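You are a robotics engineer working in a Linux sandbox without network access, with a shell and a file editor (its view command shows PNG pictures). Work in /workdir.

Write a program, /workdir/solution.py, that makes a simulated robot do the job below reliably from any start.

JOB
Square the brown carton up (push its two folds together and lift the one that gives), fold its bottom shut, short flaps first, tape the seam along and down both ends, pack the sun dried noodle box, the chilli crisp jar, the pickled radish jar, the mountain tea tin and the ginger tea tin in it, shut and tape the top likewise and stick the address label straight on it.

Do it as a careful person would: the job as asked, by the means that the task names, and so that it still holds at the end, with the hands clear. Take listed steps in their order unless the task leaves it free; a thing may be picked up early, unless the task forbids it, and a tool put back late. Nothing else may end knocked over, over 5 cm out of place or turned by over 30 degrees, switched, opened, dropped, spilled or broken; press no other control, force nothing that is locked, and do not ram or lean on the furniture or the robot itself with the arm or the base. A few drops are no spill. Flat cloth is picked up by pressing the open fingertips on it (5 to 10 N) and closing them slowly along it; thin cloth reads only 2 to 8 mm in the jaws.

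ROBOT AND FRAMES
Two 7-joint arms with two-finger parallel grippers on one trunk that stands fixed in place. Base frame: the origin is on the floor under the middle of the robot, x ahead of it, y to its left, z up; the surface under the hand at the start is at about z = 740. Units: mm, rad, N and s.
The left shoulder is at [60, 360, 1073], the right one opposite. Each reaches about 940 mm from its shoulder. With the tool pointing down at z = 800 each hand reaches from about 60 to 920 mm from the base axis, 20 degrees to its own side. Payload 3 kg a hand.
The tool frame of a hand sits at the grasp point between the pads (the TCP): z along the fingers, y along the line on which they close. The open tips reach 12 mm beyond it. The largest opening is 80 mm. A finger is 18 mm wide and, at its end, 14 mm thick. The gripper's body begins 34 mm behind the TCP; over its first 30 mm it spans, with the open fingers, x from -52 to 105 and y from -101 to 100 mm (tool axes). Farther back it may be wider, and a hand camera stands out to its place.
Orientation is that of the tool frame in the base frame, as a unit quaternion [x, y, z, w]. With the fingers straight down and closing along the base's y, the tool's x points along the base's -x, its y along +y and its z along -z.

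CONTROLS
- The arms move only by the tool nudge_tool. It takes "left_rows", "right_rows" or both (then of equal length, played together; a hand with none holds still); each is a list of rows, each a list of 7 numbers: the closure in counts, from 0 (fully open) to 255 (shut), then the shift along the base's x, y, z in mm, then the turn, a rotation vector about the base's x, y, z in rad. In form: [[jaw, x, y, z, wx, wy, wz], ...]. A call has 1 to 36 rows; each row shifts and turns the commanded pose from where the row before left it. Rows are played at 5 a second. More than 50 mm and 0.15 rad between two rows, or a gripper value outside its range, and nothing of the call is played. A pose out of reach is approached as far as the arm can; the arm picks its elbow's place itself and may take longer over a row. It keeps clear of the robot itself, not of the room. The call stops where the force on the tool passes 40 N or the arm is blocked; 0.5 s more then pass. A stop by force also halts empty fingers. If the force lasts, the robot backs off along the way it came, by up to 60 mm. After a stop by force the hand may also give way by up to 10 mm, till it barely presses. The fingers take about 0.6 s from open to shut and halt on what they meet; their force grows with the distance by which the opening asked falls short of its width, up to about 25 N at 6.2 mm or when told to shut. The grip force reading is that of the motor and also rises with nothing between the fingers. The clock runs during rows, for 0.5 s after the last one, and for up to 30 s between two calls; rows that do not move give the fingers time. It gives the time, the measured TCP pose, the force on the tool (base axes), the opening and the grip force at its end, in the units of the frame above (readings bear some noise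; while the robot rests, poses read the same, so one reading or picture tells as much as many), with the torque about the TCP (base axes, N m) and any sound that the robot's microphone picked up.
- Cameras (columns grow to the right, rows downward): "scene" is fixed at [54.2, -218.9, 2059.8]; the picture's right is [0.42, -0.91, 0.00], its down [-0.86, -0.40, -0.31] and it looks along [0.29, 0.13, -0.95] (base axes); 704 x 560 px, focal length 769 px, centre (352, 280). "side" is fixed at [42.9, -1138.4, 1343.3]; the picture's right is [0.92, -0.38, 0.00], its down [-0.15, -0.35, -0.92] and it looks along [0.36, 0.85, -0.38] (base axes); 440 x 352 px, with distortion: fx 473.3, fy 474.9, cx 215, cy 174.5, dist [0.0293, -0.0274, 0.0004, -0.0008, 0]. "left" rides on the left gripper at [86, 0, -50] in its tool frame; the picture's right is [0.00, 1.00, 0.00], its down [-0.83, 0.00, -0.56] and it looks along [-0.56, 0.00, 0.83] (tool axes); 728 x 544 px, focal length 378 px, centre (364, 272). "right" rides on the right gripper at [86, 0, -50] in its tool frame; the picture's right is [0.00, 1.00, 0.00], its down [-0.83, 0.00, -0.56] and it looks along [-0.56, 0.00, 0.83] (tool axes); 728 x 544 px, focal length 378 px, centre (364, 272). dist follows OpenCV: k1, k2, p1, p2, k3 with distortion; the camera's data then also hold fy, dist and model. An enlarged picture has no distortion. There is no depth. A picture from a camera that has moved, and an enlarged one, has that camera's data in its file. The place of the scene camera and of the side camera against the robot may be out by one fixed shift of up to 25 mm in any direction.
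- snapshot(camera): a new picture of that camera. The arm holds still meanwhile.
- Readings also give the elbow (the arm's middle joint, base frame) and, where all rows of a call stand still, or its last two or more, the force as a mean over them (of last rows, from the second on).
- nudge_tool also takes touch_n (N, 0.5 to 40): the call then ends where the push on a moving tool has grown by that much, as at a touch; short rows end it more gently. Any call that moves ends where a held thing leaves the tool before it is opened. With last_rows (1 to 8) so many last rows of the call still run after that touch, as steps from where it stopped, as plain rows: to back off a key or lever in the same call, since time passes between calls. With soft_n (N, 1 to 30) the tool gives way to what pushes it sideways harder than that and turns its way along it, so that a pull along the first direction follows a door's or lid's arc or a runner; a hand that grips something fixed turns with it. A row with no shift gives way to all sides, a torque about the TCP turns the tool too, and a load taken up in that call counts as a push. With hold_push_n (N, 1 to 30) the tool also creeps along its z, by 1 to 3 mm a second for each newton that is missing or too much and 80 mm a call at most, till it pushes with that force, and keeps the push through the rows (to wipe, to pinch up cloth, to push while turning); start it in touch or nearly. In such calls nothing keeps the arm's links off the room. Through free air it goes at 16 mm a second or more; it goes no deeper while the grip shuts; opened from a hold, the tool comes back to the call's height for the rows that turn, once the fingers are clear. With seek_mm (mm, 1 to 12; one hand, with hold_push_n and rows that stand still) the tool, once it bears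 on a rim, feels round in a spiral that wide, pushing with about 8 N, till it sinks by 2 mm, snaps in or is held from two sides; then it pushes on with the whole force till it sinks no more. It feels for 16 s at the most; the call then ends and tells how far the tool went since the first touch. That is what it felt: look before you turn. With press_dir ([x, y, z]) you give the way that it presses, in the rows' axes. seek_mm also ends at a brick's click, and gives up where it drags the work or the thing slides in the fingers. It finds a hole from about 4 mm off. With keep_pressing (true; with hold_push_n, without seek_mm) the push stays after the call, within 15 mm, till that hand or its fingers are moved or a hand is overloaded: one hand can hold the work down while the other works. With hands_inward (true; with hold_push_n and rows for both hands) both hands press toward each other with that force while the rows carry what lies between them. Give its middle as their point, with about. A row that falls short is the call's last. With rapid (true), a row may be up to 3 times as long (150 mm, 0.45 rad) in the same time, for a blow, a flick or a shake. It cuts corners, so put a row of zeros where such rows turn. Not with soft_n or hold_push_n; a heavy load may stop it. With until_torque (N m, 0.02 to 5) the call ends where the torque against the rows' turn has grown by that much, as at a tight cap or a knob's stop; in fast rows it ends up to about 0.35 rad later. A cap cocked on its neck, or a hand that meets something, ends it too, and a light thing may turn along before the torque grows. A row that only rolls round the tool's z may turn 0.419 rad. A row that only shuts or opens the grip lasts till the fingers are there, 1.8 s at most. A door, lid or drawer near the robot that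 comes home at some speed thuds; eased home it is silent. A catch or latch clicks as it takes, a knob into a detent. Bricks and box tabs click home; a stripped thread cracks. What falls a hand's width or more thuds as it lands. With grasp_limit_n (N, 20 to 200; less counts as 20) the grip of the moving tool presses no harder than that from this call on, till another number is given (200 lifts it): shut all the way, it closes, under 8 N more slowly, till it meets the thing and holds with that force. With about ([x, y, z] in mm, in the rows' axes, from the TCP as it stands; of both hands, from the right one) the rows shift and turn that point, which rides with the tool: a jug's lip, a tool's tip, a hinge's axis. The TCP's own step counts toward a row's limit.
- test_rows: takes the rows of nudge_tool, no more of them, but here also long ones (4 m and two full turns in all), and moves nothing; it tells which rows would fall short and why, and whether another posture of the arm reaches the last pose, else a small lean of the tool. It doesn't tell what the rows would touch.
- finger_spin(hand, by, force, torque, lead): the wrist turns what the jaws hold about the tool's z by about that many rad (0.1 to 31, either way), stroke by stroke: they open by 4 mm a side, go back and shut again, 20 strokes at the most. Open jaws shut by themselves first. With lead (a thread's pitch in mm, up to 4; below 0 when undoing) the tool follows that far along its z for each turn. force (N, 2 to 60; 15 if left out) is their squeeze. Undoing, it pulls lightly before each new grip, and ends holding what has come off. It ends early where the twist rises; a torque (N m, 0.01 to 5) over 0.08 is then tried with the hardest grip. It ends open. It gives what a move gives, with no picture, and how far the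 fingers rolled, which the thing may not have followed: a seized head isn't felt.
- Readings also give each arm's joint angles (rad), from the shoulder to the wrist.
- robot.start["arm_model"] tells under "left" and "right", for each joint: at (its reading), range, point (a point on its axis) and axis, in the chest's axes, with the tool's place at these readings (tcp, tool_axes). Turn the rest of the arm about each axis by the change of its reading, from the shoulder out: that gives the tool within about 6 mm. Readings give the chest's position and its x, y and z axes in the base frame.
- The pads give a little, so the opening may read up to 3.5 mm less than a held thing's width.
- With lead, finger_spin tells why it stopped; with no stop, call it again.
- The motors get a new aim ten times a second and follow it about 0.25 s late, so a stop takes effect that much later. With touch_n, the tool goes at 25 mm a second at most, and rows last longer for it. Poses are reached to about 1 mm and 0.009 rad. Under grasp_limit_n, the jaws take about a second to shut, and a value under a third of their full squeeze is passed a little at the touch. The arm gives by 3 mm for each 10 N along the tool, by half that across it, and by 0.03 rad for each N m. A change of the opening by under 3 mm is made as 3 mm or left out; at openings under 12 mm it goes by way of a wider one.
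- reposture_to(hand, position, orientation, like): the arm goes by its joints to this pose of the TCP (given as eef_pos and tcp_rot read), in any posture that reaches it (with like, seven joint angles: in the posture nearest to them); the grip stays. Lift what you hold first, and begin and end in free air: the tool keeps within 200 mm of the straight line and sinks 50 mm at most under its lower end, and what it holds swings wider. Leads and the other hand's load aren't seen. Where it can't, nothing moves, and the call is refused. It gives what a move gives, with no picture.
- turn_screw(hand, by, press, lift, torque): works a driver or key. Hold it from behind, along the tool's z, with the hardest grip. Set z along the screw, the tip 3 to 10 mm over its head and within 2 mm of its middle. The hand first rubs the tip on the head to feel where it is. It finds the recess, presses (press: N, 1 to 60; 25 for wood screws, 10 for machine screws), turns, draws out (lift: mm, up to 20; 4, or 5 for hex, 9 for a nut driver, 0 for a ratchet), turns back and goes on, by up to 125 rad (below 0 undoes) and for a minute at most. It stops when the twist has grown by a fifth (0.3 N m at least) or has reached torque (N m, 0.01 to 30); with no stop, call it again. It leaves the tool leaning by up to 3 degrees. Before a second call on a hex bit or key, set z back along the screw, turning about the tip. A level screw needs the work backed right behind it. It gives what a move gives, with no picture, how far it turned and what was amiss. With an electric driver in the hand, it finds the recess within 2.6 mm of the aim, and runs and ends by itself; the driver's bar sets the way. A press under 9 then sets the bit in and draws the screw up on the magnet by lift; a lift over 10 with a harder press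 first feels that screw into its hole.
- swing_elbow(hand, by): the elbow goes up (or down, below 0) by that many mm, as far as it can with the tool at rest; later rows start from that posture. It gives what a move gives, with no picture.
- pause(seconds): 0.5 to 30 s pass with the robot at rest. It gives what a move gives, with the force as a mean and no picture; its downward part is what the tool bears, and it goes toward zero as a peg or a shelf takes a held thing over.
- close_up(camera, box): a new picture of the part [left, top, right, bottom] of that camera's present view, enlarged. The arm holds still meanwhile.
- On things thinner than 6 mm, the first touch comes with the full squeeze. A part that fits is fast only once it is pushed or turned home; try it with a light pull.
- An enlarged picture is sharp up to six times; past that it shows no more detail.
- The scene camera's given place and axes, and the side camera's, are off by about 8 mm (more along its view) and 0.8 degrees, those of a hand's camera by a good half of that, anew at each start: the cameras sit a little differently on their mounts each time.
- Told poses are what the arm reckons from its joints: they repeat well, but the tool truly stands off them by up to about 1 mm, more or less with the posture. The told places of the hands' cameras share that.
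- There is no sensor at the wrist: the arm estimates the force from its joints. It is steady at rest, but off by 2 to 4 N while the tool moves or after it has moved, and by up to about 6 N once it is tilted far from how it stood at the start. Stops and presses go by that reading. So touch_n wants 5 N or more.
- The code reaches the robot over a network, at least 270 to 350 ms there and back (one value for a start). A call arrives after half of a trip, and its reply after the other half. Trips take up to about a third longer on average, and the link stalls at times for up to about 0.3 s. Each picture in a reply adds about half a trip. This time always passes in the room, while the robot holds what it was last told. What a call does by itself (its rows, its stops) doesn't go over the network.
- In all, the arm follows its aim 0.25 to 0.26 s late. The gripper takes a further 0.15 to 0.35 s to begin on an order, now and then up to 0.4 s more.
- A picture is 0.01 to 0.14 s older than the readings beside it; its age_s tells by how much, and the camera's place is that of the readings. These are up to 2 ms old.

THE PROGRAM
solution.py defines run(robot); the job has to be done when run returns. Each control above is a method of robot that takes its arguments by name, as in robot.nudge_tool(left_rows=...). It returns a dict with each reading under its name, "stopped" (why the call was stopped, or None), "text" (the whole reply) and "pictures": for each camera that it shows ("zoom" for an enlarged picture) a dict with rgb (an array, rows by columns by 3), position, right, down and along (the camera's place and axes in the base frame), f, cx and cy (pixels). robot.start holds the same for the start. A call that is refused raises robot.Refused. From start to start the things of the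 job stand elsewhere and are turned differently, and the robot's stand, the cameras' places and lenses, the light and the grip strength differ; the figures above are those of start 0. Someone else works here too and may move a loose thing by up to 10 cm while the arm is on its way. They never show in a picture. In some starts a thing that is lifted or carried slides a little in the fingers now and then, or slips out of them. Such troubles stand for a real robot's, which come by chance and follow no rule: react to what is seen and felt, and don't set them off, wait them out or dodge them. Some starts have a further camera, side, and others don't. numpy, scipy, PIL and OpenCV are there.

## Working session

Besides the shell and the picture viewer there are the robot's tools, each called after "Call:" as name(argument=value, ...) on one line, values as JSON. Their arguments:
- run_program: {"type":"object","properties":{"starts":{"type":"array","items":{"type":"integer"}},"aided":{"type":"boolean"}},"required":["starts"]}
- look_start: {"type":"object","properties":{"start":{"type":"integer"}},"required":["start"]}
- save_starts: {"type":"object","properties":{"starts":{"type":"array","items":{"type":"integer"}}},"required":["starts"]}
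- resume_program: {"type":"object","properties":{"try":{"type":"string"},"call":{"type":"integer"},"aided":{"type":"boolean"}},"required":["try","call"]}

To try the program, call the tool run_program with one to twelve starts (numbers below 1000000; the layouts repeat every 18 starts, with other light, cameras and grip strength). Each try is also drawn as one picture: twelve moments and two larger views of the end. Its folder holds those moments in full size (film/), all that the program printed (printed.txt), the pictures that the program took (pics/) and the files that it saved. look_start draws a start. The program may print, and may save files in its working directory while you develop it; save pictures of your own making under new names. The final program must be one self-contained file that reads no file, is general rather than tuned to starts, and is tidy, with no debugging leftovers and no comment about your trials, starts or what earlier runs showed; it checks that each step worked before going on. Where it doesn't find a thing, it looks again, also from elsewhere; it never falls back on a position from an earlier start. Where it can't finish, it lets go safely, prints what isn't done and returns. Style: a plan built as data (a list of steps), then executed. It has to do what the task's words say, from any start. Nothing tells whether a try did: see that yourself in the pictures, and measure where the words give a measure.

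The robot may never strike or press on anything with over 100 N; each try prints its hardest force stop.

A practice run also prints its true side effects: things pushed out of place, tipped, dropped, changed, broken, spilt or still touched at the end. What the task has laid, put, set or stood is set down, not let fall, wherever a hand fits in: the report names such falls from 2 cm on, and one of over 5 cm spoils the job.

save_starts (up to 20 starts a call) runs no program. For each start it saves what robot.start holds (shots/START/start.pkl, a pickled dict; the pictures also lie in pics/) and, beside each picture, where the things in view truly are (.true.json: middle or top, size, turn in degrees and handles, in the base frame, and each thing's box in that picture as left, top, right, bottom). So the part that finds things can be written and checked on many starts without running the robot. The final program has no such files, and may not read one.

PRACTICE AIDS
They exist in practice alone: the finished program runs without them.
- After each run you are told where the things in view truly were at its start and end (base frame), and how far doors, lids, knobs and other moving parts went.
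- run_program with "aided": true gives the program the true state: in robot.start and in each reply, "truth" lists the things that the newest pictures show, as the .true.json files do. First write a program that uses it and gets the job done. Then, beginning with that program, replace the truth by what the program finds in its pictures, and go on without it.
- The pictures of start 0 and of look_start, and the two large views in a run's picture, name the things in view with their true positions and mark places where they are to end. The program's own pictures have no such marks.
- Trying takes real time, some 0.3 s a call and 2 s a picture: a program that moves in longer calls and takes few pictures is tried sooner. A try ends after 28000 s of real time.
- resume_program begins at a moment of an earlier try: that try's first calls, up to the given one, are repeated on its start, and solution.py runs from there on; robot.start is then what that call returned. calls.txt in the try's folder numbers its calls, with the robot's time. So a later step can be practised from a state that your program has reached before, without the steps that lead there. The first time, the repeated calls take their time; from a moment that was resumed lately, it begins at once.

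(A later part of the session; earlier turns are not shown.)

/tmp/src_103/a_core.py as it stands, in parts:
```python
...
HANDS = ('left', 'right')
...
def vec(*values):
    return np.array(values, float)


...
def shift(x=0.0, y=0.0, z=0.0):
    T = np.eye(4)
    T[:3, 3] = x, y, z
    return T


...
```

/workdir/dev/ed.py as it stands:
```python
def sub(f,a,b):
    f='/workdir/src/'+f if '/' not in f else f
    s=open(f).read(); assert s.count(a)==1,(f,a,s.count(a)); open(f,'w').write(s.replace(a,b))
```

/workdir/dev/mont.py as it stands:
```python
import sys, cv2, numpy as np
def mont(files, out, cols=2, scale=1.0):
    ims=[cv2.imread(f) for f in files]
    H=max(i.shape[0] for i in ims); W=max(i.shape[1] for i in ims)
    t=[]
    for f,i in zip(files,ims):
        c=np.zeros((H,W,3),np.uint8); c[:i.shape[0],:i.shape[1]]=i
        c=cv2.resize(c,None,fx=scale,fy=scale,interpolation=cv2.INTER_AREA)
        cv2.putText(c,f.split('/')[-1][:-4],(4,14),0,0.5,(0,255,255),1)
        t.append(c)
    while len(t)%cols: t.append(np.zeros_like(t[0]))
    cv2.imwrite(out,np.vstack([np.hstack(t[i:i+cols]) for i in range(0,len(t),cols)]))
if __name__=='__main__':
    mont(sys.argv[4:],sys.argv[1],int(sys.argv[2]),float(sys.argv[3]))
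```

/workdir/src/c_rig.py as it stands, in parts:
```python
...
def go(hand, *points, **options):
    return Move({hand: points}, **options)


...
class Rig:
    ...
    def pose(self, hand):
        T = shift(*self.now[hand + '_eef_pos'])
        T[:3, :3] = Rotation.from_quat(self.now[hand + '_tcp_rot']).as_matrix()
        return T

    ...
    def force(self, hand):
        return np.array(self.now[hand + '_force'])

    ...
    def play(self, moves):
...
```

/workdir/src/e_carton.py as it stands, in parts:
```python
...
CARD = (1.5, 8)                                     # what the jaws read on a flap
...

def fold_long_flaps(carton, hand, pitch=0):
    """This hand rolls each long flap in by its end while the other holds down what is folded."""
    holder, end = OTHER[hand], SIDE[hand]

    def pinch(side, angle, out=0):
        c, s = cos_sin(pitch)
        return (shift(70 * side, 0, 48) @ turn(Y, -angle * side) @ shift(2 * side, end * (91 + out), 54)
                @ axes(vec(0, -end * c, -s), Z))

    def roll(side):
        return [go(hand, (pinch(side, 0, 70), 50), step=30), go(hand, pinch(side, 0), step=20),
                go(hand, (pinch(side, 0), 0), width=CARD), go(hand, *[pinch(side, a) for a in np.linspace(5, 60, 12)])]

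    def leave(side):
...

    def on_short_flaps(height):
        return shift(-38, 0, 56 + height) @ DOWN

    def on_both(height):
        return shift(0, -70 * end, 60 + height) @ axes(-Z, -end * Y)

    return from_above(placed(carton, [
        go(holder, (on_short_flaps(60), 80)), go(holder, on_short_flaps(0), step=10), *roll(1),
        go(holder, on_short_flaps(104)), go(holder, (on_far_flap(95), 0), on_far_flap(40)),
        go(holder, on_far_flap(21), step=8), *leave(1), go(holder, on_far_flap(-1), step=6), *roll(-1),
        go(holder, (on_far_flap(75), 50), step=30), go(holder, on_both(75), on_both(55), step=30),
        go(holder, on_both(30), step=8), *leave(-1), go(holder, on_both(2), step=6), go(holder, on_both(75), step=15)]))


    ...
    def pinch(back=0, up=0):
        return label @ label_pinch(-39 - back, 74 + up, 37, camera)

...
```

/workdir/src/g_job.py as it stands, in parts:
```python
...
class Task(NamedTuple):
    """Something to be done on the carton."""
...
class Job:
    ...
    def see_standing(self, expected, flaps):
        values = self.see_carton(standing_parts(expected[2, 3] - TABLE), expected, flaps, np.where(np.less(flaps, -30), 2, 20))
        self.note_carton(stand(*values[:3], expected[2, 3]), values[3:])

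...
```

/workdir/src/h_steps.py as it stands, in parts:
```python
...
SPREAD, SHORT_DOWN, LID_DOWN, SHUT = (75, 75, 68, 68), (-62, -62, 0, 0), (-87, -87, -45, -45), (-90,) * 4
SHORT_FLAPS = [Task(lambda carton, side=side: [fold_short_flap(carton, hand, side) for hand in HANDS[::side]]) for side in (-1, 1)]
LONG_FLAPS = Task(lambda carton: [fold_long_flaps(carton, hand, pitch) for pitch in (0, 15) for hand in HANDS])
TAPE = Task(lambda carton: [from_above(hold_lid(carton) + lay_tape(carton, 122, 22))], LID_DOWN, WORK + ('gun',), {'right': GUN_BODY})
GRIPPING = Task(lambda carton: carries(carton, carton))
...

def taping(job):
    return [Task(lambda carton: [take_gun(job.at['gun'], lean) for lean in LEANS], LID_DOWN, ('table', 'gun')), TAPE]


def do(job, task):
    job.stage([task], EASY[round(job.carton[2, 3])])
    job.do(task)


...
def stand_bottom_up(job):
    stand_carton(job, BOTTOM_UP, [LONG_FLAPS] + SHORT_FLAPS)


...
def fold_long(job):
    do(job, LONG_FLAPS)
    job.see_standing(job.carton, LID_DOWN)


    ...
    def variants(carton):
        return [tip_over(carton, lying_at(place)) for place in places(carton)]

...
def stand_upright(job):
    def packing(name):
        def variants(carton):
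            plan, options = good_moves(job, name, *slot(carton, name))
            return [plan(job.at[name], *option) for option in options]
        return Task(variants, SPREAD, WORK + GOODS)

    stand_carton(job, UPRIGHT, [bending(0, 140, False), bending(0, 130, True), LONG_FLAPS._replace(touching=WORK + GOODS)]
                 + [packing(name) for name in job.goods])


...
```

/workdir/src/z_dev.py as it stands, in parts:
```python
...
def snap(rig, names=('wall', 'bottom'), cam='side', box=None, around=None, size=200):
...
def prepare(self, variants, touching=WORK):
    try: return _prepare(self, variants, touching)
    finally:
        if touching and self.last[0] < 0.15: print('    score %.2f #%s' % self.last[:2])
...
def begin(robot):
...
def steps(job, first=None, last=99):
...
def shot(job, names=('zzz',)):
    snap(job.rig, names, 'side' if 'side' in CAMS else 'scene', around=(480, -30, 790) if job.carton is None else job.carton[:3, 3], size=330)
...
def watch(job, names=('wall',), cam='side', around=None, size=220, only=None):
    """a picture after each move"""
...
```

Call:
resume_program(try="098_start47", call=511, aided=true)

```text
start 47: the program ran to its end; ended at 1927 s after 417 calls; force stops 0; side effects: none; picture: runs/105_start47/film.png
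truly, at the start (base frame, mm): sun dried noodle box middle [630.0, -45.0, 760.0], turned -90.0 degrees; brown carton inside top [336.0, -52.0, 813.0], turned -90.0 degrees; chilli crisp jar middle [311.0, 208.0, 772.0], turned -33.0 degrees; pickled radish jar middle [332.0, 110.0, 772.0], turned 99.0 degrees; mountain tea tin middle [460.0, 184.0, 774.0], turned -88.0 degrees; ginger tea tin middle [518.0, 116.0, 774.0], turned -79.0 degrees; address label middle [625.0, 143.0, 815.0], turned -86.0 degrees; carton leaflet middle [774.0, -150.0, 873.0], turned -90.0 degrees; label feeder middle [658.0, 145.0, 777.0], turned -86.0 degrees; red tape gun middle [500.0, -369.0, 769.0], turned 7.0 degrees; brown carton back top flap middle [462.0, -192.0, 751.0], turned to 0.0 degrees (shut 90.0, open 0.0); brown carton right top flap middle [458.0, -222.0, 744.0], turned to -0.0 degrees (shut 90.0, open 0.0); brown carton back wall middle [378.0, -192.0, 751.0], turned to 178.0 degrees (shut 90.0, open 0.0); brown carton right wall middle [378.0, -222.0, 744.0], turned to 2.0 degrees (shut 90.0, open 0.0); brown carton front top flap middle [461.0, -52.0, 742.0], turned to 0.0 degrees (shut 90.0, open 0.0); brown carton left top flap middle [457.0, -22.0, 748.0], turned to 0.0 degrees (shut 90.0, open 0.0)
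truly, at the end (base frame, mm): brown carton middle [372.0, -148.0, 790.0], turned -68.0 degrees; sun dried noodle box middle [314.0, -169.0, 763.0], turned 24.0 degrees; brown carton inside top [305.0, -174.0, 748.0], turned -68.0 degrees; chilli crisp jar middle [345.0, -211.0, 779.0], turned 150.0 degrees; pickled radish jar middle [290.0, -238.0, 779.0], turned 148.0 degrees; mountain tea tin middle [317.0, -112.0, 781.0], turned -54.0 degrees; ginger tea tin middle [260.0, -142.0, 781.0], turned -69.0 degrees; address label middle [625.0, 143.0, 815.0], turned -86.0 degrees; red tape gun middle [512.0, -387.0, 769.0], turned 7.0 degrees; brown carton right top flap middle [329.0, -235.0, 837.0], turned to 84.9 degrees (shut 90.0, open 0.0); brown carton front top flap middle [357.0, -154.0, 870.0], turned to 25.6 degrees (shut 90.0, open 0.0); brown carton right wall middle [342.0, -268.0, 790.0], turned to 90.8 degrees (shut 90.0, open 0.0); brown carton back top flap middle [239.0, -198.0, 874.0], turned to 3.6 degrees (shut 90.0, open 0.0); brown carton right bottom flap middle [329.0, -235.0, 745.0], turned to 89.7 degrees (shut 90.0, open 0.0); brown carton left top flap middle [279.0, -112.0, 840.0], turned to 81.3 degrees (shut 90.0, open 0.0); brown carton back wall middle [237.0, -199.0, 790.0], turned to 89.2 degrees (shut 90.0, open 0.0)
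truly, parts that move: brown carton back top flap turns from 90 (shut) to 0 (open) degrees: 0 at the start, -81.3 to 80.9 on the way, 3.6 at the end; brown carton right top flap turns from 90 (shut) to 0 (open) degrees: -0 at the start, -86.7 to 103.6 on the way, 84.9 at the end; brown carton back wall turns from 90 (shut) to 0 (open) degrees: 178 at the start, 88.6 to 178 on the way, 89.2 at the end; brown carton right wall turns from 90 (shut) to 0 (open) degrees: 2 at the start, 2 to 91.4 on the way, 90.8 at the end; brown carton front top flap turns from 90 (shut) to 0 (open) degrees: 0 at the start, -82.5 to 85.3 on the way, 25.6 at the end; brown carton left top flap turns from 90 (shut) to 0 (open) degrees: 0 at the start, -85.9 to 104 on the way, 81.3 at the end; brown carton right bottom flap turns from 90 (shut) to 0 (open) degrees: 89.9 at the start, 89.7 to 89.9 on the way, 89.7 at the end; brown carton back bottom flap turns from 90 (shut) to 0 (open) degrees: 90.2 at the start, 90 to 90.2 on the way, 90 at the end
 carton [ 401.5 -171.9    0.5] -> [ 401.6 -171.2    0.5   77.5   77.2   77.2   68.4] s0.80 true [ 399.  -168.5  790. ] 1.0 {'back bottom': 90, 'back top': -67, 'back': 89, 'front top': -69, 'left bottom': 90, 'left top': -72, 'left': 91, 'right bottom': 90, 'right top': -73, 'right': 91}
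   packed mountain tin 1.0
== 18 pack the ginger tin (call 639)
   packed ginger tin 0.0
669 track: ginger tin (unseen) off -325 186 0
669 carton [ 401.6 -171.2    0.5] -> [ 401.6 -171.2    0.5   77.6   77.2   77.3   68.3] s0.78 true [ 399.  -168.5  790. ] 1.0 {'back bottom': 90, 'back top': -67, 'back': 89, 'front top': -69, 'left bottom': 90, 'left top': -72, 'left': 91, 'right bottom': 90, 'right top': -73, 'right': 91}
   packed ginger tin 1.0
670 SNAP 
== end (call 670)
671 SNAP chilli crisp jar [433.0, -218.0, 779.0] y119.0 t0; ginger tea tin [370.0, -122.0, 781.0] y-90.0 t0; mountain tea tin [433.0, -122.0, 781.0] y-89.0 t0; pickled radish jar [368.0, -217.0, 779.0] y127.0 t0; sun dried noodle box [404.0, -171.0, 764.0] y-1.0 t0
687 SNAP back t -67; front t -69; left t 49; right t 48
704 SNAP back t -19; front t -19; left t 49; right t 48
716 carton [ 401.6 -171.2    0.5] -> [ 402.1 -177.2   -0.   -62.1  -62.1   14.9   22.3] s0.61 true [ 400.5 -173.5  790. ] 0.0 {'back bottom': 90, 'back top': -19, 'back': 89, 'front bottom': 90, 'front top': -19, 'left bottom': 90, 'left top': 49, 'left': 91, 'right bottom': 90, 'right top': 48, 'right': 91}
== 20 fold the long top flaps (call 716)
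760 carton [ 402.1 -177.2   -0. ] -> [ 415.3 -173.5    5.2  -87.   -87.1  -33.9  -44.9] s0.69 true [ 412. -171.  790.] 5.0 {'back bottom': 90, 'back top': 14, 'back': 89, 'front top': 30, 'left bottom': 90, 'left top': 83, 'left': 91, 'right bottom': 90, 'right top': 87, 'right': 91}
761 SNAP 
== 21 tape the top (call 761)
784 carton [ 400. -160.  -15.] -> [ 393.6 -158.4  -15.   -87.1  -87.2  -32.   -44.8] s0.59 true [ 392.  -155.5  790. ] -15.0 {'back bottom': 90, 'back top': 14, 'back': 89, 'front top': 30, 'left bottom': 90, 'left top': 83, 'left': 91, 'right bottom': 90, 'right top': 86, 'right': 91}
could not tape the top: no rip was heard
   at {'l': ([379.0, -219.0, 860.0], 50.4), 'r': ([453.0, 62.0, 965.0], 22.6)}
816 SNAP 
could not tape the top: no rip was heard
   at {'l': ([381.0, -218.0, 856.0], 52.0), 'r': ([452.0, 60.0, 965.0], 22.1)}
864 SNAP 
could not tape the top: no rip was heard
   at {'l': ([379.0, -220.0, 856.0], 50.2), 'r': ([452.0, 62.0, 965.0], 22.1)}
912 SNAP
```

```bash
cd /workdir; head -22 runs/105_start47/printed.txt | cut -c1-150; P=runs/105_start47/pics; ls $P | grep zoom.png | tr '\n' ' '; python3 dev/mont.py pics/m.png 3 1.0 $(ls $P/*zoom.png | tail -9); cat /tmp/dry1.txt
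```

```text
521 carton [ 405.5 -163.1   -1.9] -> [ 405.5 -163.1   -1.9   77.7   76.8   77.5   68.7] s0.76 true [ 403.  -160.5  790. ] -1.0 {'back bottom': 90, 'ba
== 14 pack the noodle box (call 521)
   packed noodle box 0.0
550 track: noodle box (unseen) off -41 328 -89
550 carton [ 405.5 -163.1   -1.9] -> [ 405.8 -163.1   -2.    77.5   76.7   77.1   68.5] s0.76 true [ 403.  -160.5  790. ] -1.0 {'back bottom': 90, 'ba
   packed noodle box 0.89
== 15 pack the chilli jar (call 550)
   packed chilli jar 0.02
555 track: chilli jar off 4 3 0
580 track: chilli jar (unseen) off 440 -86 0
580 carton [ 405.8 -163.1   -2. ] -> [ 404.8 -167.3   -1.4   77.2   76.9   77.4   68.3] s0.75 true [ 402.  -164.5  790. ] -1.0 {'back bottom': 90, 'ba
   packed chilli jar 1.0
== 16 pack the radish jar (call 580)
   packed radish jar 0.0
586 track: radish jar off 4 -2 0
612 track: radish jar (unseen) off 318 -150 0
612 carton [ 404.8 -167.3   -1.4] -> [ 401.5 -171.9    0.5   76.9   77.7   77.5   68.7] s0.79 true [ 399.  -169.5  790. ] 1.0 {'back bottom': 90, 'bac
   packed radish jar 0.98
== 17 pack the mountain tin (call 612)
   packed mountain tin 0.03
639 track: mountain tin (unseen) off -336 59 -0
639 carton [ 401.5 -171.9    0.5] -> [ 401.6 -171.2    0.5   77.5   77.2   77.2   68.4] s0.80 true [ 399.  -168.5  790. ] 1.0 {'back bottom': 90, 'bac
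567_zoom.png 730_zoom.png 731_zoom.png 748_zoom.png 766_zoom.png 824_zoom.png 880_zoom.png 929_zoom.png 978_zoom.png 0: choose_ [140.0, 40.0] (12s)|clear_g 0.41 0.35 0.36 0.48|slide_f 0.61|draw_ou 0.22|clear_g 0.28|square 0.12 @401,-130,0|stand_b 0.50 @400,-135,-22 (29s)|fold_sh 0.62 0.62 @400,-135,-22|fold_lo 0.20 @400,-135,-22|tape 0.26 0.21 0.26 @400,-135,-22|tip 0.21 @400,-135,15 0.15 @400,-135,15 (9s)|stand_u 0.38 @420,-160,0 (39s)|spread_ 0.22 0.25 @420,-160,0|pack 0.25 @420,-160,0|pack 0.38 @420,-160,0|pack 0.22 @420,-160,0|pack 0.42 @420,-160,0|pack 0.36 @420,-160,0|fold_sh 0.21 0.42 @420,-160,0|fold_lo 0.27 @420,-160,0|tape 0.30 @420,-185,-15 0.26 0.21 0.26 @420,-185,-15 (14s)|peel 0.56|stick 0.25|smooth 0.62|stand_c 
1: choose_ [170.0, 10.0]|clear_g 0.52 0.45 0.37|slide_f 0.51|draw_ou 0.32|clear_g 0.20|square 0.19 @529,-211,0|stand_b 0.52 @440,-135,-38 (19s)|fold_sh 0.62 0.62 @440,-135,-38|fold_lo 0.20 @440,-135,-38|tape 0.54 0.22 0.54 @440,-135,-38|tip 0.22 @480,-185,7 0.32 @480,-185,7|stand_u 0.36 @440,-210,-7 (27s)|spread_ 0.21 0.26 @440,-210,-7|pack 0.20 @440,-210,-7|pack 0.50 @440,-210,-7|pack 0.35 @440,-210,-7|pack 0.41 @440,-210,-7|pack 0.48 @440,-210,-7|fold_sh 0.20 0.47 @440,-210,-7|fold_lo 0.31 @440,-210,-7|tape 0.54 0.13 0.54 @440,-210,-7|peel 0.52|stick 0.33|smooth 0.56|stand_c 
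3: choose_ [155.0, 40.0]|clear_g 0.60 0.44 0.34 0.42 (11s)|slide_f 0.48|draw_ou 0.32|clear_g 0.28|square 0.16 @465,-128,0|stand_b 0.49 @420,-160,-30|fold_sh 0.62 0.62 @420,-160,-30|fold_lo 0.20 @420,-160,-30|tape 0.19 0.23 0.19 @420,-160,-30|tip 0.20 @440,-160,7 0.20 @469,-156,7|stand_u 0.53 @440,-210,0 (26s)|spread_ 0.28 0.20 @440,-210,0|pack 0.30 @440,-210,0|pack 0.39 @440,-210,0|pack 0.26 @440,-210,0|pack 0.47 @440,-210,0|pack 0.39 @440,-210,0|fold_sh 0.24 0.49 @440,-210,0|fold_lo 0.26 @440,-210,0|tape 0.33 0.19 0.55 @440,-210,0|peel 0.50|stick 0.33|smooth 0.56|stand_c 
4: choose_ [185.0, 40.0] (19s)|clear_g 0.43 0.36 0.51|slide_f 0.62|draw_ou 0.20|clear_g 0.21|square 0.13 @444,-128,0|stand_b 0.51 @400,-135,-22 (30s)|fold_sh 0.62 0.62 @400,-135,-22|fold_lo 0.20 @400,-135,-22|tape 0.32 0.21 0.32 @400,-135,-22|tip 0.21 @440,-160,7 0.19 @440,-160,7|stand_u 0.49 @440,-210,0 (31s)|spread_ 0.28 0.21 @440,-210,0|pack 0.23 @440,-210,0|pack 0.39 @440,-210,0|pack 0.23 @440,-210,0|pack 0.59 @440,-210,0|pack 0.36 @440,-210,0|fold_sh 0.24 0.12 @440,-210,0|fold_lo 0.26 @440,-210,0|tape 0.32 0.19 0.32 @440,-210,0|peel 0.45|stick 0.33|smooth 0.56|stand_c 
6: choose_ [170.0, 25.0]|clear_g 0.35 0.46 0.37|slide_f 0.36|draw_ou 0.46|clear_g 0.23|square 0.17 @431,-143,0|stand_b 0.51 @400,-135,-22 (24s)|fold_sh 0.62 0.62 @400,-135,-22|fold_lo 0.20 @400,-135,-22|tape 0.39 0.20 0.39 @400,-135,-22|tip 0.21 @440,-160,7 0.19 @440,-160,7|stand_u 0.49 @420,-210,0 (23s)|spread_ 0.22 0.22 @420,-210,0|pack 0.25 @420,-210,0|pack 0.33 @420,-210,0|pack 0.22 @420,-210,0|pack 0.43 @420,-210,0|pack 0.36 @420,-210,0|fold_sh 0.20 0.45 @420,-210,0|fold_lo 0.20 @420,-210,0|tape 0.39 0.17 0.39 @420,-210,0|peel 0.39|stick 0.32|smooth 0.62|stand_c 
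7: choose_ [140.0, 10.0]|clear_g 0.11 0.55 0.47 0.61 (8s)|slide_f 0.37|draw_ou 0.21|clear_g 0.62 0.14|square 0.15 @450,-111,0|stand_b 0.45 @420,-135,-30 (19s)|fold_sh 0.62 0.62 @420,-135,-30|fold_lo 0.23 @420,-135,-30|tape 0.46 0.21 0.46 @420,-135,-30|tip 0.21 @440,-135,7 0.22 @440,-135,7|stand_u 0.58 @400,-160,0 (20s)|spread_ 0.16 0.23 @400,-160,0|pack 0.14 @400,-160,0|pack 0.32 @400,-160,0|pack 0.53 @400,-160,0|pack 0.48 @400,-160,0|pack 0.54 @400,-160,0|fold_sh 0.15 0.39 @400,-160,0|fold_lo 0.22 @400,-160,0|tape 0.46 0.16 0.46 @400,-160,0|peel 0.36|stick 0.32|smooth 0.62|stand_c 
8: choose_ [155.0, 40.0]|clear_g 0.55 0.16 0.42|slide_f 0.38|draw_ou 0.33|clear_g 0.28|square 0.23 @465,-129,0|stand_b 0.49 @420,-135,-30 (17s)|fold_sh 0.62 0.62 @420,-135,-30|fold_lo 0.23 @420,-135,-30|tape 0.34 0.21 0.34 @420,-135,-30|tip 0.21 @440,-135,7 0.21 @440,-135,7|stand_u 0.58 @440,-210,0 (20s)|spread_ 0.28 0.21 @440,-210,0|pack 0.36 @440,-210,0|pack 0.39 @440,-210,0|pack 0.17 @440,-210,0|pack 0.49 @440,-210,0|pack 0.55 @440,-210,0|fold_sh 0.24 0.49 @440,-210,0|fold_lo 0.26 @440,-210,0|tape 0.21 0.19 0.54 @440,-210,0|peel 0.38|stick 0.33|smooth 0.56|stand_c 
9: choose_ [170.0, 10.0]|clear_g 0.35 0.42|slide_f 0.42|draw_ou 0.37|clear_g 0.28|square 0.19 @480,-161,0|stand_b 0.50 @420,-135,-30 (18s)|fold_sh 0.62 0.62 @420,-135,-30|fold_lo 0.23 @420,-135,-30|tape 0.34 0.21 0.34 @420,-135,-30|tip 0.21 @440,-135,7 0.21 @440,-135,7|stand_u 0.58 @440,-210,0 (27s)|spread_ 0.28 0.21 @440,-210,0|pack 0.27 @440,-210,0|pack 0.39 @440,-210,0|pack 0.22 @440,-210,0|pack 0.45 @440,-210,0|pack 0.35 @440,-210,0|fold_sh 0.24 0.49 @440,-210,0|fold_lo 0.26 @440,-210,0|tape 0.42 0.19 0.42 @440,-210,0|peel 0.48|stick 0.33|smooth 0.56|stand_c 
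11: choose_ [170.0, 25.0] (13s)|clear_g 0.41 0.50 0.39|slide_f 0.60|draw_ou 0.53|clear_g 0.28|square 0.17 @432,-92,0|stand_b 0.47 @400,-135,-22 (15s)|fold_sh 0.62 0.62 @400,-135,-22|fold_lo 0.20 @400,-135,-22|tape 0.43 0.21 0.43 @400,-135,-22|tip 0.21 @440,-135,7 0.19 @440,-135,7|stand_u 0.58 @400,-160,0 (12s)|spread_ 0.16 0.23 @400,-160,0|pack 0.31 @400,-160,0|pack 0.34 @400,-160,0|pack 0.16 @400,-160,0|pack 0.39 @400,-160,0|pack 0.48 @400,-160,0|fold_sh 0.15 0.39 @400,-160,0|fold_lo 0.22 @400,-160,0|tape 0.46 0.16 0.47 @400,-160,0|peel 0.45|stick 0.32|smooth 0.62|stand_c 
12: choose_ [139.0, 3.0]|clear_g 0.42 0.36|slide_f |draw_ou 0.44|clear_g 0.28|square 0.18 @450,-116,-3|stand_b 0.46 @420,-135,-30 (14s)|fold_sh 0.62 0.62 @420,-135,-30|fold_lo 0.23 @420,-135,-30|tape 0.52 0.21 0.52 @420,-135,-30|tip 0.21 @440,-135,7 0.22 @469,-131,7|stand_u 0.58 @420,-185,0 (20s)|spread_ 0.22 0.24 @420,-185,0|pack 0.35 @420,-185,0|pack 0.36 @420,-185,0|pack 0.34 @420,-185,0|pack 0.35 @420,-185,0|pack 0.45 @420,-185,0|fold_sh 0.21 0.43 @420,-185,0|fold_lo 0.24 @420,-185,0|tape 0.30 0.15 0.34 @420,-185,0|peel 0.43|stick 0.33|smooth 0.62|stand_c 
13: choose_ [185.0, 40.0] (8s)|clear_g 0.42 0.51 0.60|slide_f 0.62|draw_ou 0.42|clear_g 0.27|square 0.16 @444,-127,0|stand_b 0.51 @400,-135,-22 (24s)|fold_sh 0.62 0.62 @400,-135,-22|fold_lo 0.20 @400,-135,-22|tape 0.45 0.21 0.45 @400,-135,-22|tip 0.21 @440,-160,7 0.19 @440,-160,7|stand_u 0.49 @420,-210,-7 (33s)|spread_ 0.15 0.26 @420,-210,-7|pack 0.22 @420,-210,-7|pack 0.32 @420,-210,-7|pack 0.26 @420,-210,-7|pack 0.43 @420,-210,-7|pack 0.45 @420,-210,-7|fold_sh 0.14 0.48 @420,-210,-7|fold_lo 0.21 @420,-210,-7|tape 0.46 0.27 0.46 @420,-210,-7|peel 0.50|stick 0.31|smooth 0.62|stand_c 
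14: choose_ [140.0, 10.0]|clear_g 0.35 0.45|slide_f 0.62|draw_ou 0.42|clear_g 0.20|square 0.20 @451,-159,0|stand_b 0.50 @420,-135,-30 (21s)|fold_sh 0.62 0.62 @420,-135,-30|fold_lo 0.23 @420,-135,-30|tape 0.47 0.21 0.47 @420,-135,-30|tip 0.21 @440,-135,7 0.21 @469,-131,7 (9s)|stand_u 0.58 @440,-210,0 (26s)|spread_ 0.28 0.21 @440,-210,0|pack 0.19 @440,-210,0|pack 0.39 @440,-210,0|pack 0.44 @440,-210,0|pack 0.45 @440,-210,0|pack 0.36 @440,-210,0|fold_sh 0.24 0.49 @440,-210,0|fold_lo 0.26 @440,-210,0|tape 0.52 0.19 0.52 @440,-210,0|peel 0.41|stick 0.33|smooth 0.56|stand_c 
```

View /workdir/pics/m.png

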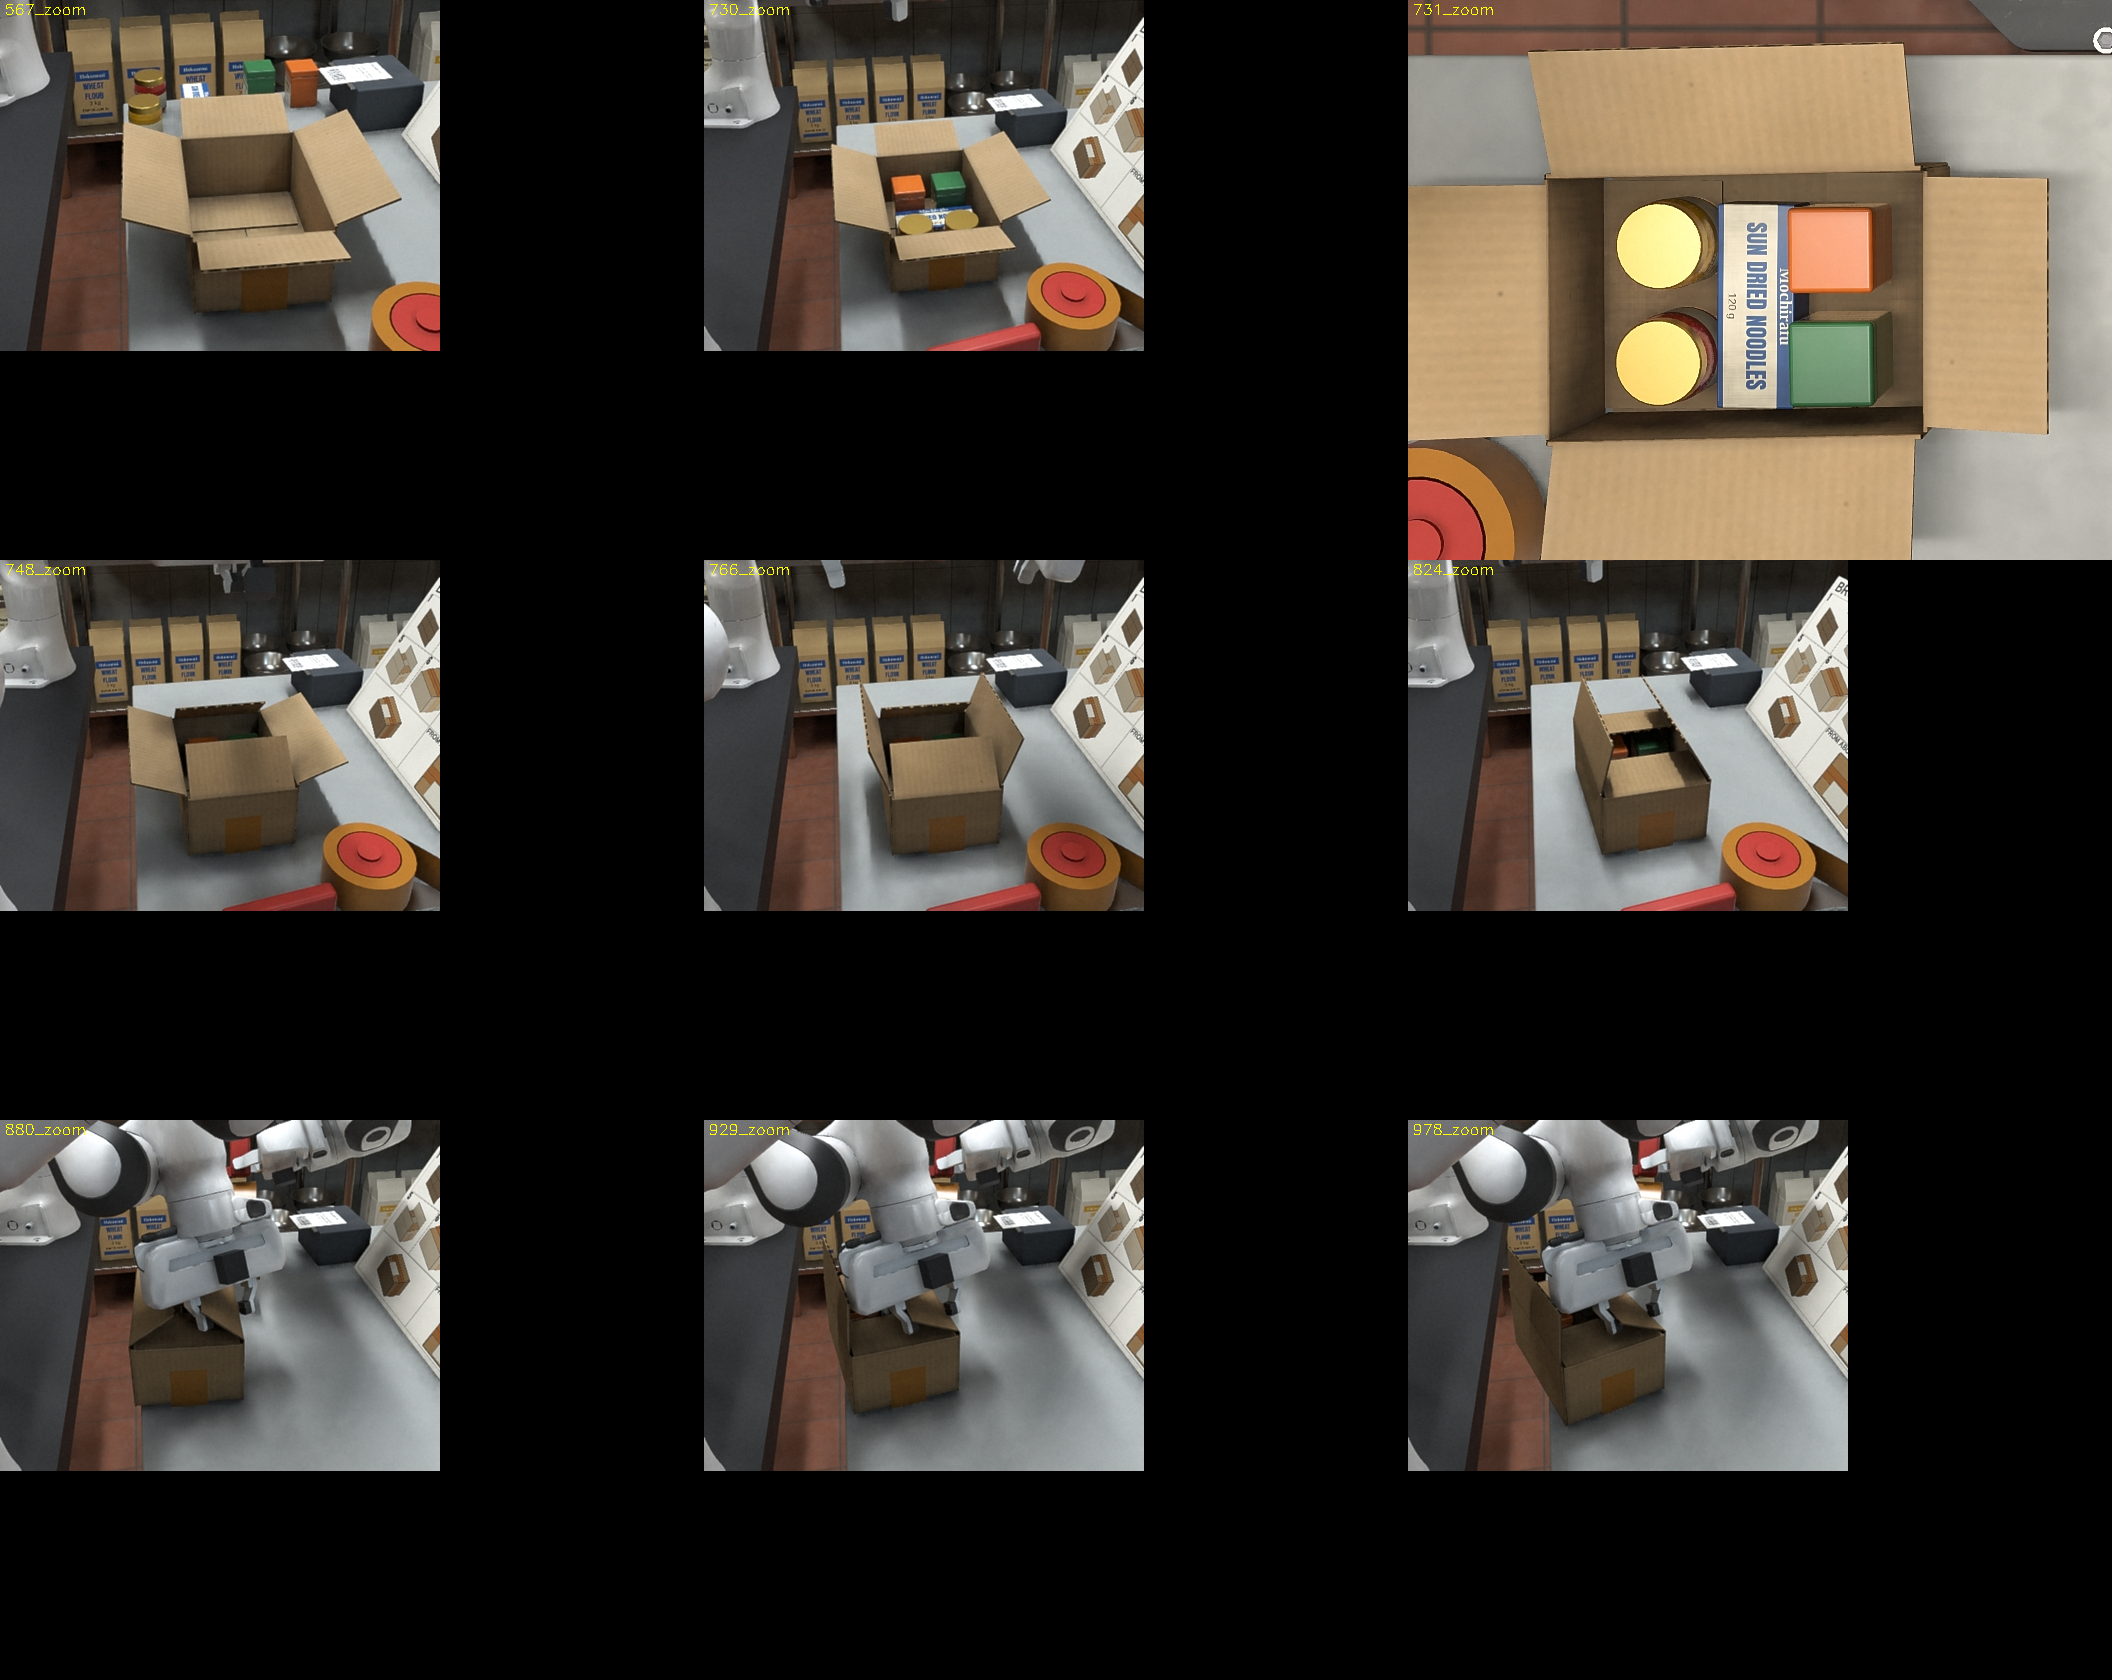

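```bash
cd /workdir; cat > /tmp/e.py <<'E'
exec(open('/workdir/dev/ed.py').read())
sub('e_carton.py', '''def fold_long_flaps(carton, hand, pitch=0):
    """This hand rolls each long flap in by its end while the other holds down what is folded."""''',
'''def fold_long_flaps(carton, hand, pitch, far, near):
    """This hand rolls each long flap in by its end, from these angles, while the other holds down what is folded."""''')
sub('e_carton.py', '''    def roll(side):
        return [go(hand, (pinch(side, 0, 70), 50), step=30), go(hand, pinch(side, 0), step=20),
                go(hand, (pinch(side, 0), 0), width=CARD), go(hand, *[pinch(side, a) for a in np.linspace(5, 60, 12)])]
''', '''    def roll(side, start):
        return [go(hand, (pinch(side, start, 70), 60), step=30), go(hand, pinch(side, start), step=20),
                go(hand, (pinch(side, start), 0), width=CARD), go(hand, *[pinch(side, a) for a in np.linspace(start, 60, 13)[1:]])]
''')
sub('e_carton.py', "step=10), *roll(1),", "step=10), *roll(1, -far),")
sub('e_carton.py', "step=6), *roll(-1),", "step=6), *roll(-1, -near),")
sub('h_steps.py', "LONG_FLAPS = Task(lambda carton: [fold_long_flaps(carton, hand, pitch) for pitch in (0, 15) for hand in HANDS])\n", "")
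sub('h_steps.py', "def taping(job):", '''def long_flaps(far=0, near=0):
    return Task(lambda carton: [fold_long_flaps(carton, hand, pitch, far, near) for pitch in (0, 15) for hand in HANDS])


def taping(job):''')
sub('h_steps.py', "[LONG_FLAPS] + SHORT_FLAPS", "[long_flaps()] + SHORT_FLAPS")
sub('h_steps.py', "do(job, LONG_FLAPS)", "do(job, long_flaps(*job.flaps[2:]))")
sub('h_steps.py', "LONG_FLAPS._replace(", "long_flaps(19, 19)._replace(")
E
python3 /tmp/e.py; cat > /tmp/t.py <<'E'
def run(robot):
    job = begin(robot); rig = job.rig; spy = rig.robot
    task = long_flaps(*job.flaps[2:]); index, moves = rig.prepare(task.variants(job.carton)); print('variant', index, len(moves))
    holder = list(moves[0].ways)[0]
    def look():
        T = snap(rig, ('top',), 'side', around=job.carton[:3, 3] + 60 * Z, size=200)
        if 'brown carton back wall' in T and 'brown carton' in T: print('     at', (vec(*T['brown carton']['centre']) + T['brown carton back wall']['centre']) / 2, T['brown carton']['yaw'], 'F', rig.force(holder), 'z', rig.pose(holder)[2, 3])
    plain = rig.nudge; count = [0]
    def nudge(move):
        r = plain(move); count[0] += 1
        if count[0] in (3, 7, 8, 11, 14, 17, 18, 21, 24): look()
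        return r
    rig.nudge = nudge; rig.play(moves[:-3]); del rig.nudge
    low = rig.aim[holder]; look()
    for wait in (0, 15, 30, 30):
        rig.nudge(go(holder, shift(z=-2) @ low, step=6, wait=wait)); look()
        rig.nudge(go(holder, shift(z=70) @ low, step=15, wait=5)); look()
    rig.play(moves[-3:]); job.see_standing(job.carton, LID_DOWN)
    if not steps(job, 21, 21): return
    if not steps(job, 22, 22): return
    watch(job, ('label',), around=job.carton[:3, 3] + 70 * Z, size=150)
    if not steps(job, 23, 23): return
    del rig.nudge
    steps(job, 24, 25); shot(job, ('label',))
_attempt = attempt
def attempt(job, text, step, *a):
    try: step(job, *a); return True
    except Trouble as e: print('FAILED', text, e); shot(job, ('top',)); return False
E
python3 dev/mk.py 105:47:20 99 /tmp/t.py
```

```text
105_start47 call 716 t 1515.6 ['side', 'scene']
```

Call:
resume_program(try="105_start47", call=716, aided=true)

```text
start 47: the program crashed; ended at 1589 s after 46 calls; force stops 1, the hardest at 41 N; side effects: gp carton back top is still touched; picture: runs/106_start47/film.png
truly, at the start (base frame, mm): sun dried noodle box middle [630.0, -45.0, 760.0], turned -90.0 degrees; brown carton inside top [336.0, -52.0, 813.0], turned -90.0 degrees; chilli crisp jar middle [311.0, 208.0, 772.0], turned -33.0 degrees; pickled radish jar middle [332.0, 110.0, 772.0], turned 99.0 degrees; mountain tea tin middle [460.0, 184.0, 774.0], turned -88.0 degrees; ginger tea tin middle [518.0, 116.0, 774.0], turned -79.0 degrees; address label middle [625.0, 143.0, 815.0], turned -86.0 degrees; carton leaflet middle [774.0, -150.0, 873.0], turned -90.0 degrees; label feeder middle [658.0, 145.0, 777.0], turned -86.0 degrees;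 red tape gun middle [500.0, -369.0, 769.0], turned 7.0 degrees; brown carton back top flap middle [462.0, -192.0, 751.0], turned to 0.0 degrees (shut 90.0, open 0.0); brown carton right top flap middle [458.0, -222.0, 744.0], turned to -0.0 degrees (shut 90.0, open 0.0); brown carton back wall middle [378.0, -192.0, 751.0], turned to 178.0 degrees (shut 90.0, open 0.0); brown carton right wall middle [378.0, -222.0, 744.0], turned to 2.0 degrees (shut 90.0, open 0.0); brown carton front top flap middle [461.0, -52.0, 742.0], turned to 0.0 degrees (shut 90.0, open 0.0); brown carton left top flap middle [457.0, -22.0, 748.0], turned to 0.0 degrees (shut 90.0, open 0.0)
truly, at the end (base frame, mm): brown carton middle [500.0, -172.0, 790.0], turned -84.0 degrees; sun dried noodle box middle [433.0, -179.0, 764.0], turned 3.0 degrees; brown carton inside top [429.0, -180.0, 748.0], turned -84.0 degrees; chilli crisp jar middle [479.0, -225.0, 779.0], turned 135.0 degrees; pickled radish jar middle [397.0, -229.0, 779.0], turned 130.0 degrees; mountain tea tin middle [459.0, -128.0, 781.0], turned -84.0 degrees; ginger tea tin middle [395.0, -132.0, 781.0], turned -88.0 degrees; address label middle [625.0, 143.0, 815.0], turned -86.0 degrees; brown carton right top flap middle [437.0, -244.0, 837.0], turned to 86.2 degrees (shut 90.0, open 0.0); brown carton back top flap middle [377.0, -183.0, 867.0], turned to 34.7 degrees (shut 90.0, open 0.0); brown carton right wall middle [440.0, -280.0, 790.0], turned to 91.1 degrees (shut 90.0, open 0.0); brown carton left wall middle [417.0, -77.0, 790.0], turned to 91.1 degrees (shut 90.0, open 0.0); brown carton left top flap middle [420.0, -113.0, 836.0], turned to 86.6 degrees (shut 90.0, open 0.0); brown carton front top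 flap middle [482.0, -174.0, 869.0], turned to 31.0 degrees (shut 90.0, open 0.0); brown carton back wall middle [357.0, -185.0, 790.0], turned to 88.9 degrees (shut 90.0, open 0.0); brown carton right bottom flap middle [437.0, -244.0, 745.0], turned to 89.7 degrees (shut 90.0, open 0.0)
truly, parts that move: brown carton back top flap turns from 90 (shut) to 0 (open) degrees: 0 at the start, -81.3 to 84.1 on the way, 34.7 at the end; brown carton right top flap turns from 90 (shut) to 0 (open) degrees: -0 at the start, -86.7 to 103.6 on the way, 86.2 at the end; brown carton back wall turns from 90 (shut) to 0 (open) degrees: 178 at the start, 88.6 to 178 on the way, 88.9 at the end; brown carton right wall turns from 90 (shut) to 0 (open) degrees: 2 at the start, 2 to 91.4 on the way, 91.1 at the end; brown carton front top flap turns from 90 (shut) to 0 (open) degrees: 0 at the start, -82.5 to 87 on the way, 31 at the end; brown carton left top flap turns from 90 (shut) to 0 (open) degrees: 0 at the start, -85.9 to 104 on the way, 86.6 at the end; brown carton right bottom flap turns from 90 (shut) to 0 (open) degrees: 89.9 at the start, 89.7 to 89.9 on the way, 89.7 at the end; brown carton back bottom flap turns from 90 (shut) to 0 (open) degrees: 90.2 at the start, 90 to 90.2 on the way, 90 at the end
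variant 0 27
722 SNAP back t -19; front t -19; left t 90; right t 91
     at [ 400.  -174.5  790. ] -89.0 F [-1.6  4.5  3.6] z 847.5
731 SNAP back t -19; front t -16; left t 90; right t 91
     at [ 400.5 -175.   790. ] -89.0 F [0.6 2.  3.2] z 847.4
733 SNAP back t -19; front t 58; left t 90; right t 91
     at [ 401.  -174.5  790. ] -90.0 F [0.5 2.7 3.4] z 847.4
737 SNAP back t -19; front t 59; left t 87; right t 88
741 SNAP back t -19; front t 85; left t 89; right t 90
745 SNAP back t -22; front t 85; left t 89; right t 90
     at [ 402.  -173.5  790. ] -90.0 F [-4.2 -0.8  6.3] z 857.3
747 SNAP back t 59; front t 86; left t 89; right t 90
     at [ 403.  -173.5  790.5] -90.0 F [-0.6 -0.3  4.3] z 857.5
751 SNAP back t 58; front t 65; left t 88; right t 89
     at [ 413.5 -172.   790. ] -85.0 F [-2.6  0.1  2.6] z 881.4
755 SNAP back t 80; front t 85; left t 89; right t 90
     at [ 413. -172.  790.] -85.0 F [ 0.2 -1.2 10.2] z 856.9
756 SNAP back t 80; front t 85; left t 89; right t 90
     at [ 413. -172.  790.] -85.0 F [ 0.2 -1.2 10.2] z 856.9
758 SNAP back t 84; front t 87; left t 89; right t 90
     at [ 413. -172.  790.] -85.0 F [-0.1  2.  10.7] z 855.0
761 SNAP back t 22; front t 31; left t 86; right t 87
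     at [ 413.5 -172.   790. ] -85.0 F [-2.   0.9 -1.6] z 923.2
762 r [ 403 -247  877] F[-1  0 -1] w45 stopped in row 11 (right hand): the force on the tool passed its limit at 41 N (the readings are from after the stop); the commanded pose is now the m
Traceback (most recent call last):
  File "solution.py", line 1932, in run
    rig.nudge(go(holder, shift(z=-2) @ low, step=6, wait=wait)); look()
    ~~~~~~~~~^^^^^^^^^^^^^^^^^^^^^^^^^^^^^^^^^^^^^^^^^^^^^^^^^^
  File "solution.py", line 364, in nudge
    raise Trouble(stop)
<run_path>.Trouble: stopped in row 11 (right hand): the force on the tool passed its limit at 41 N (the readings are from after the stop); the commanded pose is now the measured one
```

```bash
cd /workdir; P=runs/106_start47/pics; python3 dev/mont.py pics/m.png 4 0.9 $(ls $P/*zoom.png | tail -12) runs/106_start47/film/$(ls runs/106_start47/film | tail -1) 2>&1; ls runs/106_start47/film;  python3 dev/mont.py pics/m.png 4 1 $(ls $P/*zoom.png | tail -12)
```

```text
00_1072s.png
01_1130s.png
02_1130s.png
03_1192s.png
04_1256s.png
05_1322s.png
06_1322s.png
07_1392s.png
08_1468s.png
09_1546s.png
10_1546s.png
11_1589s.png
```

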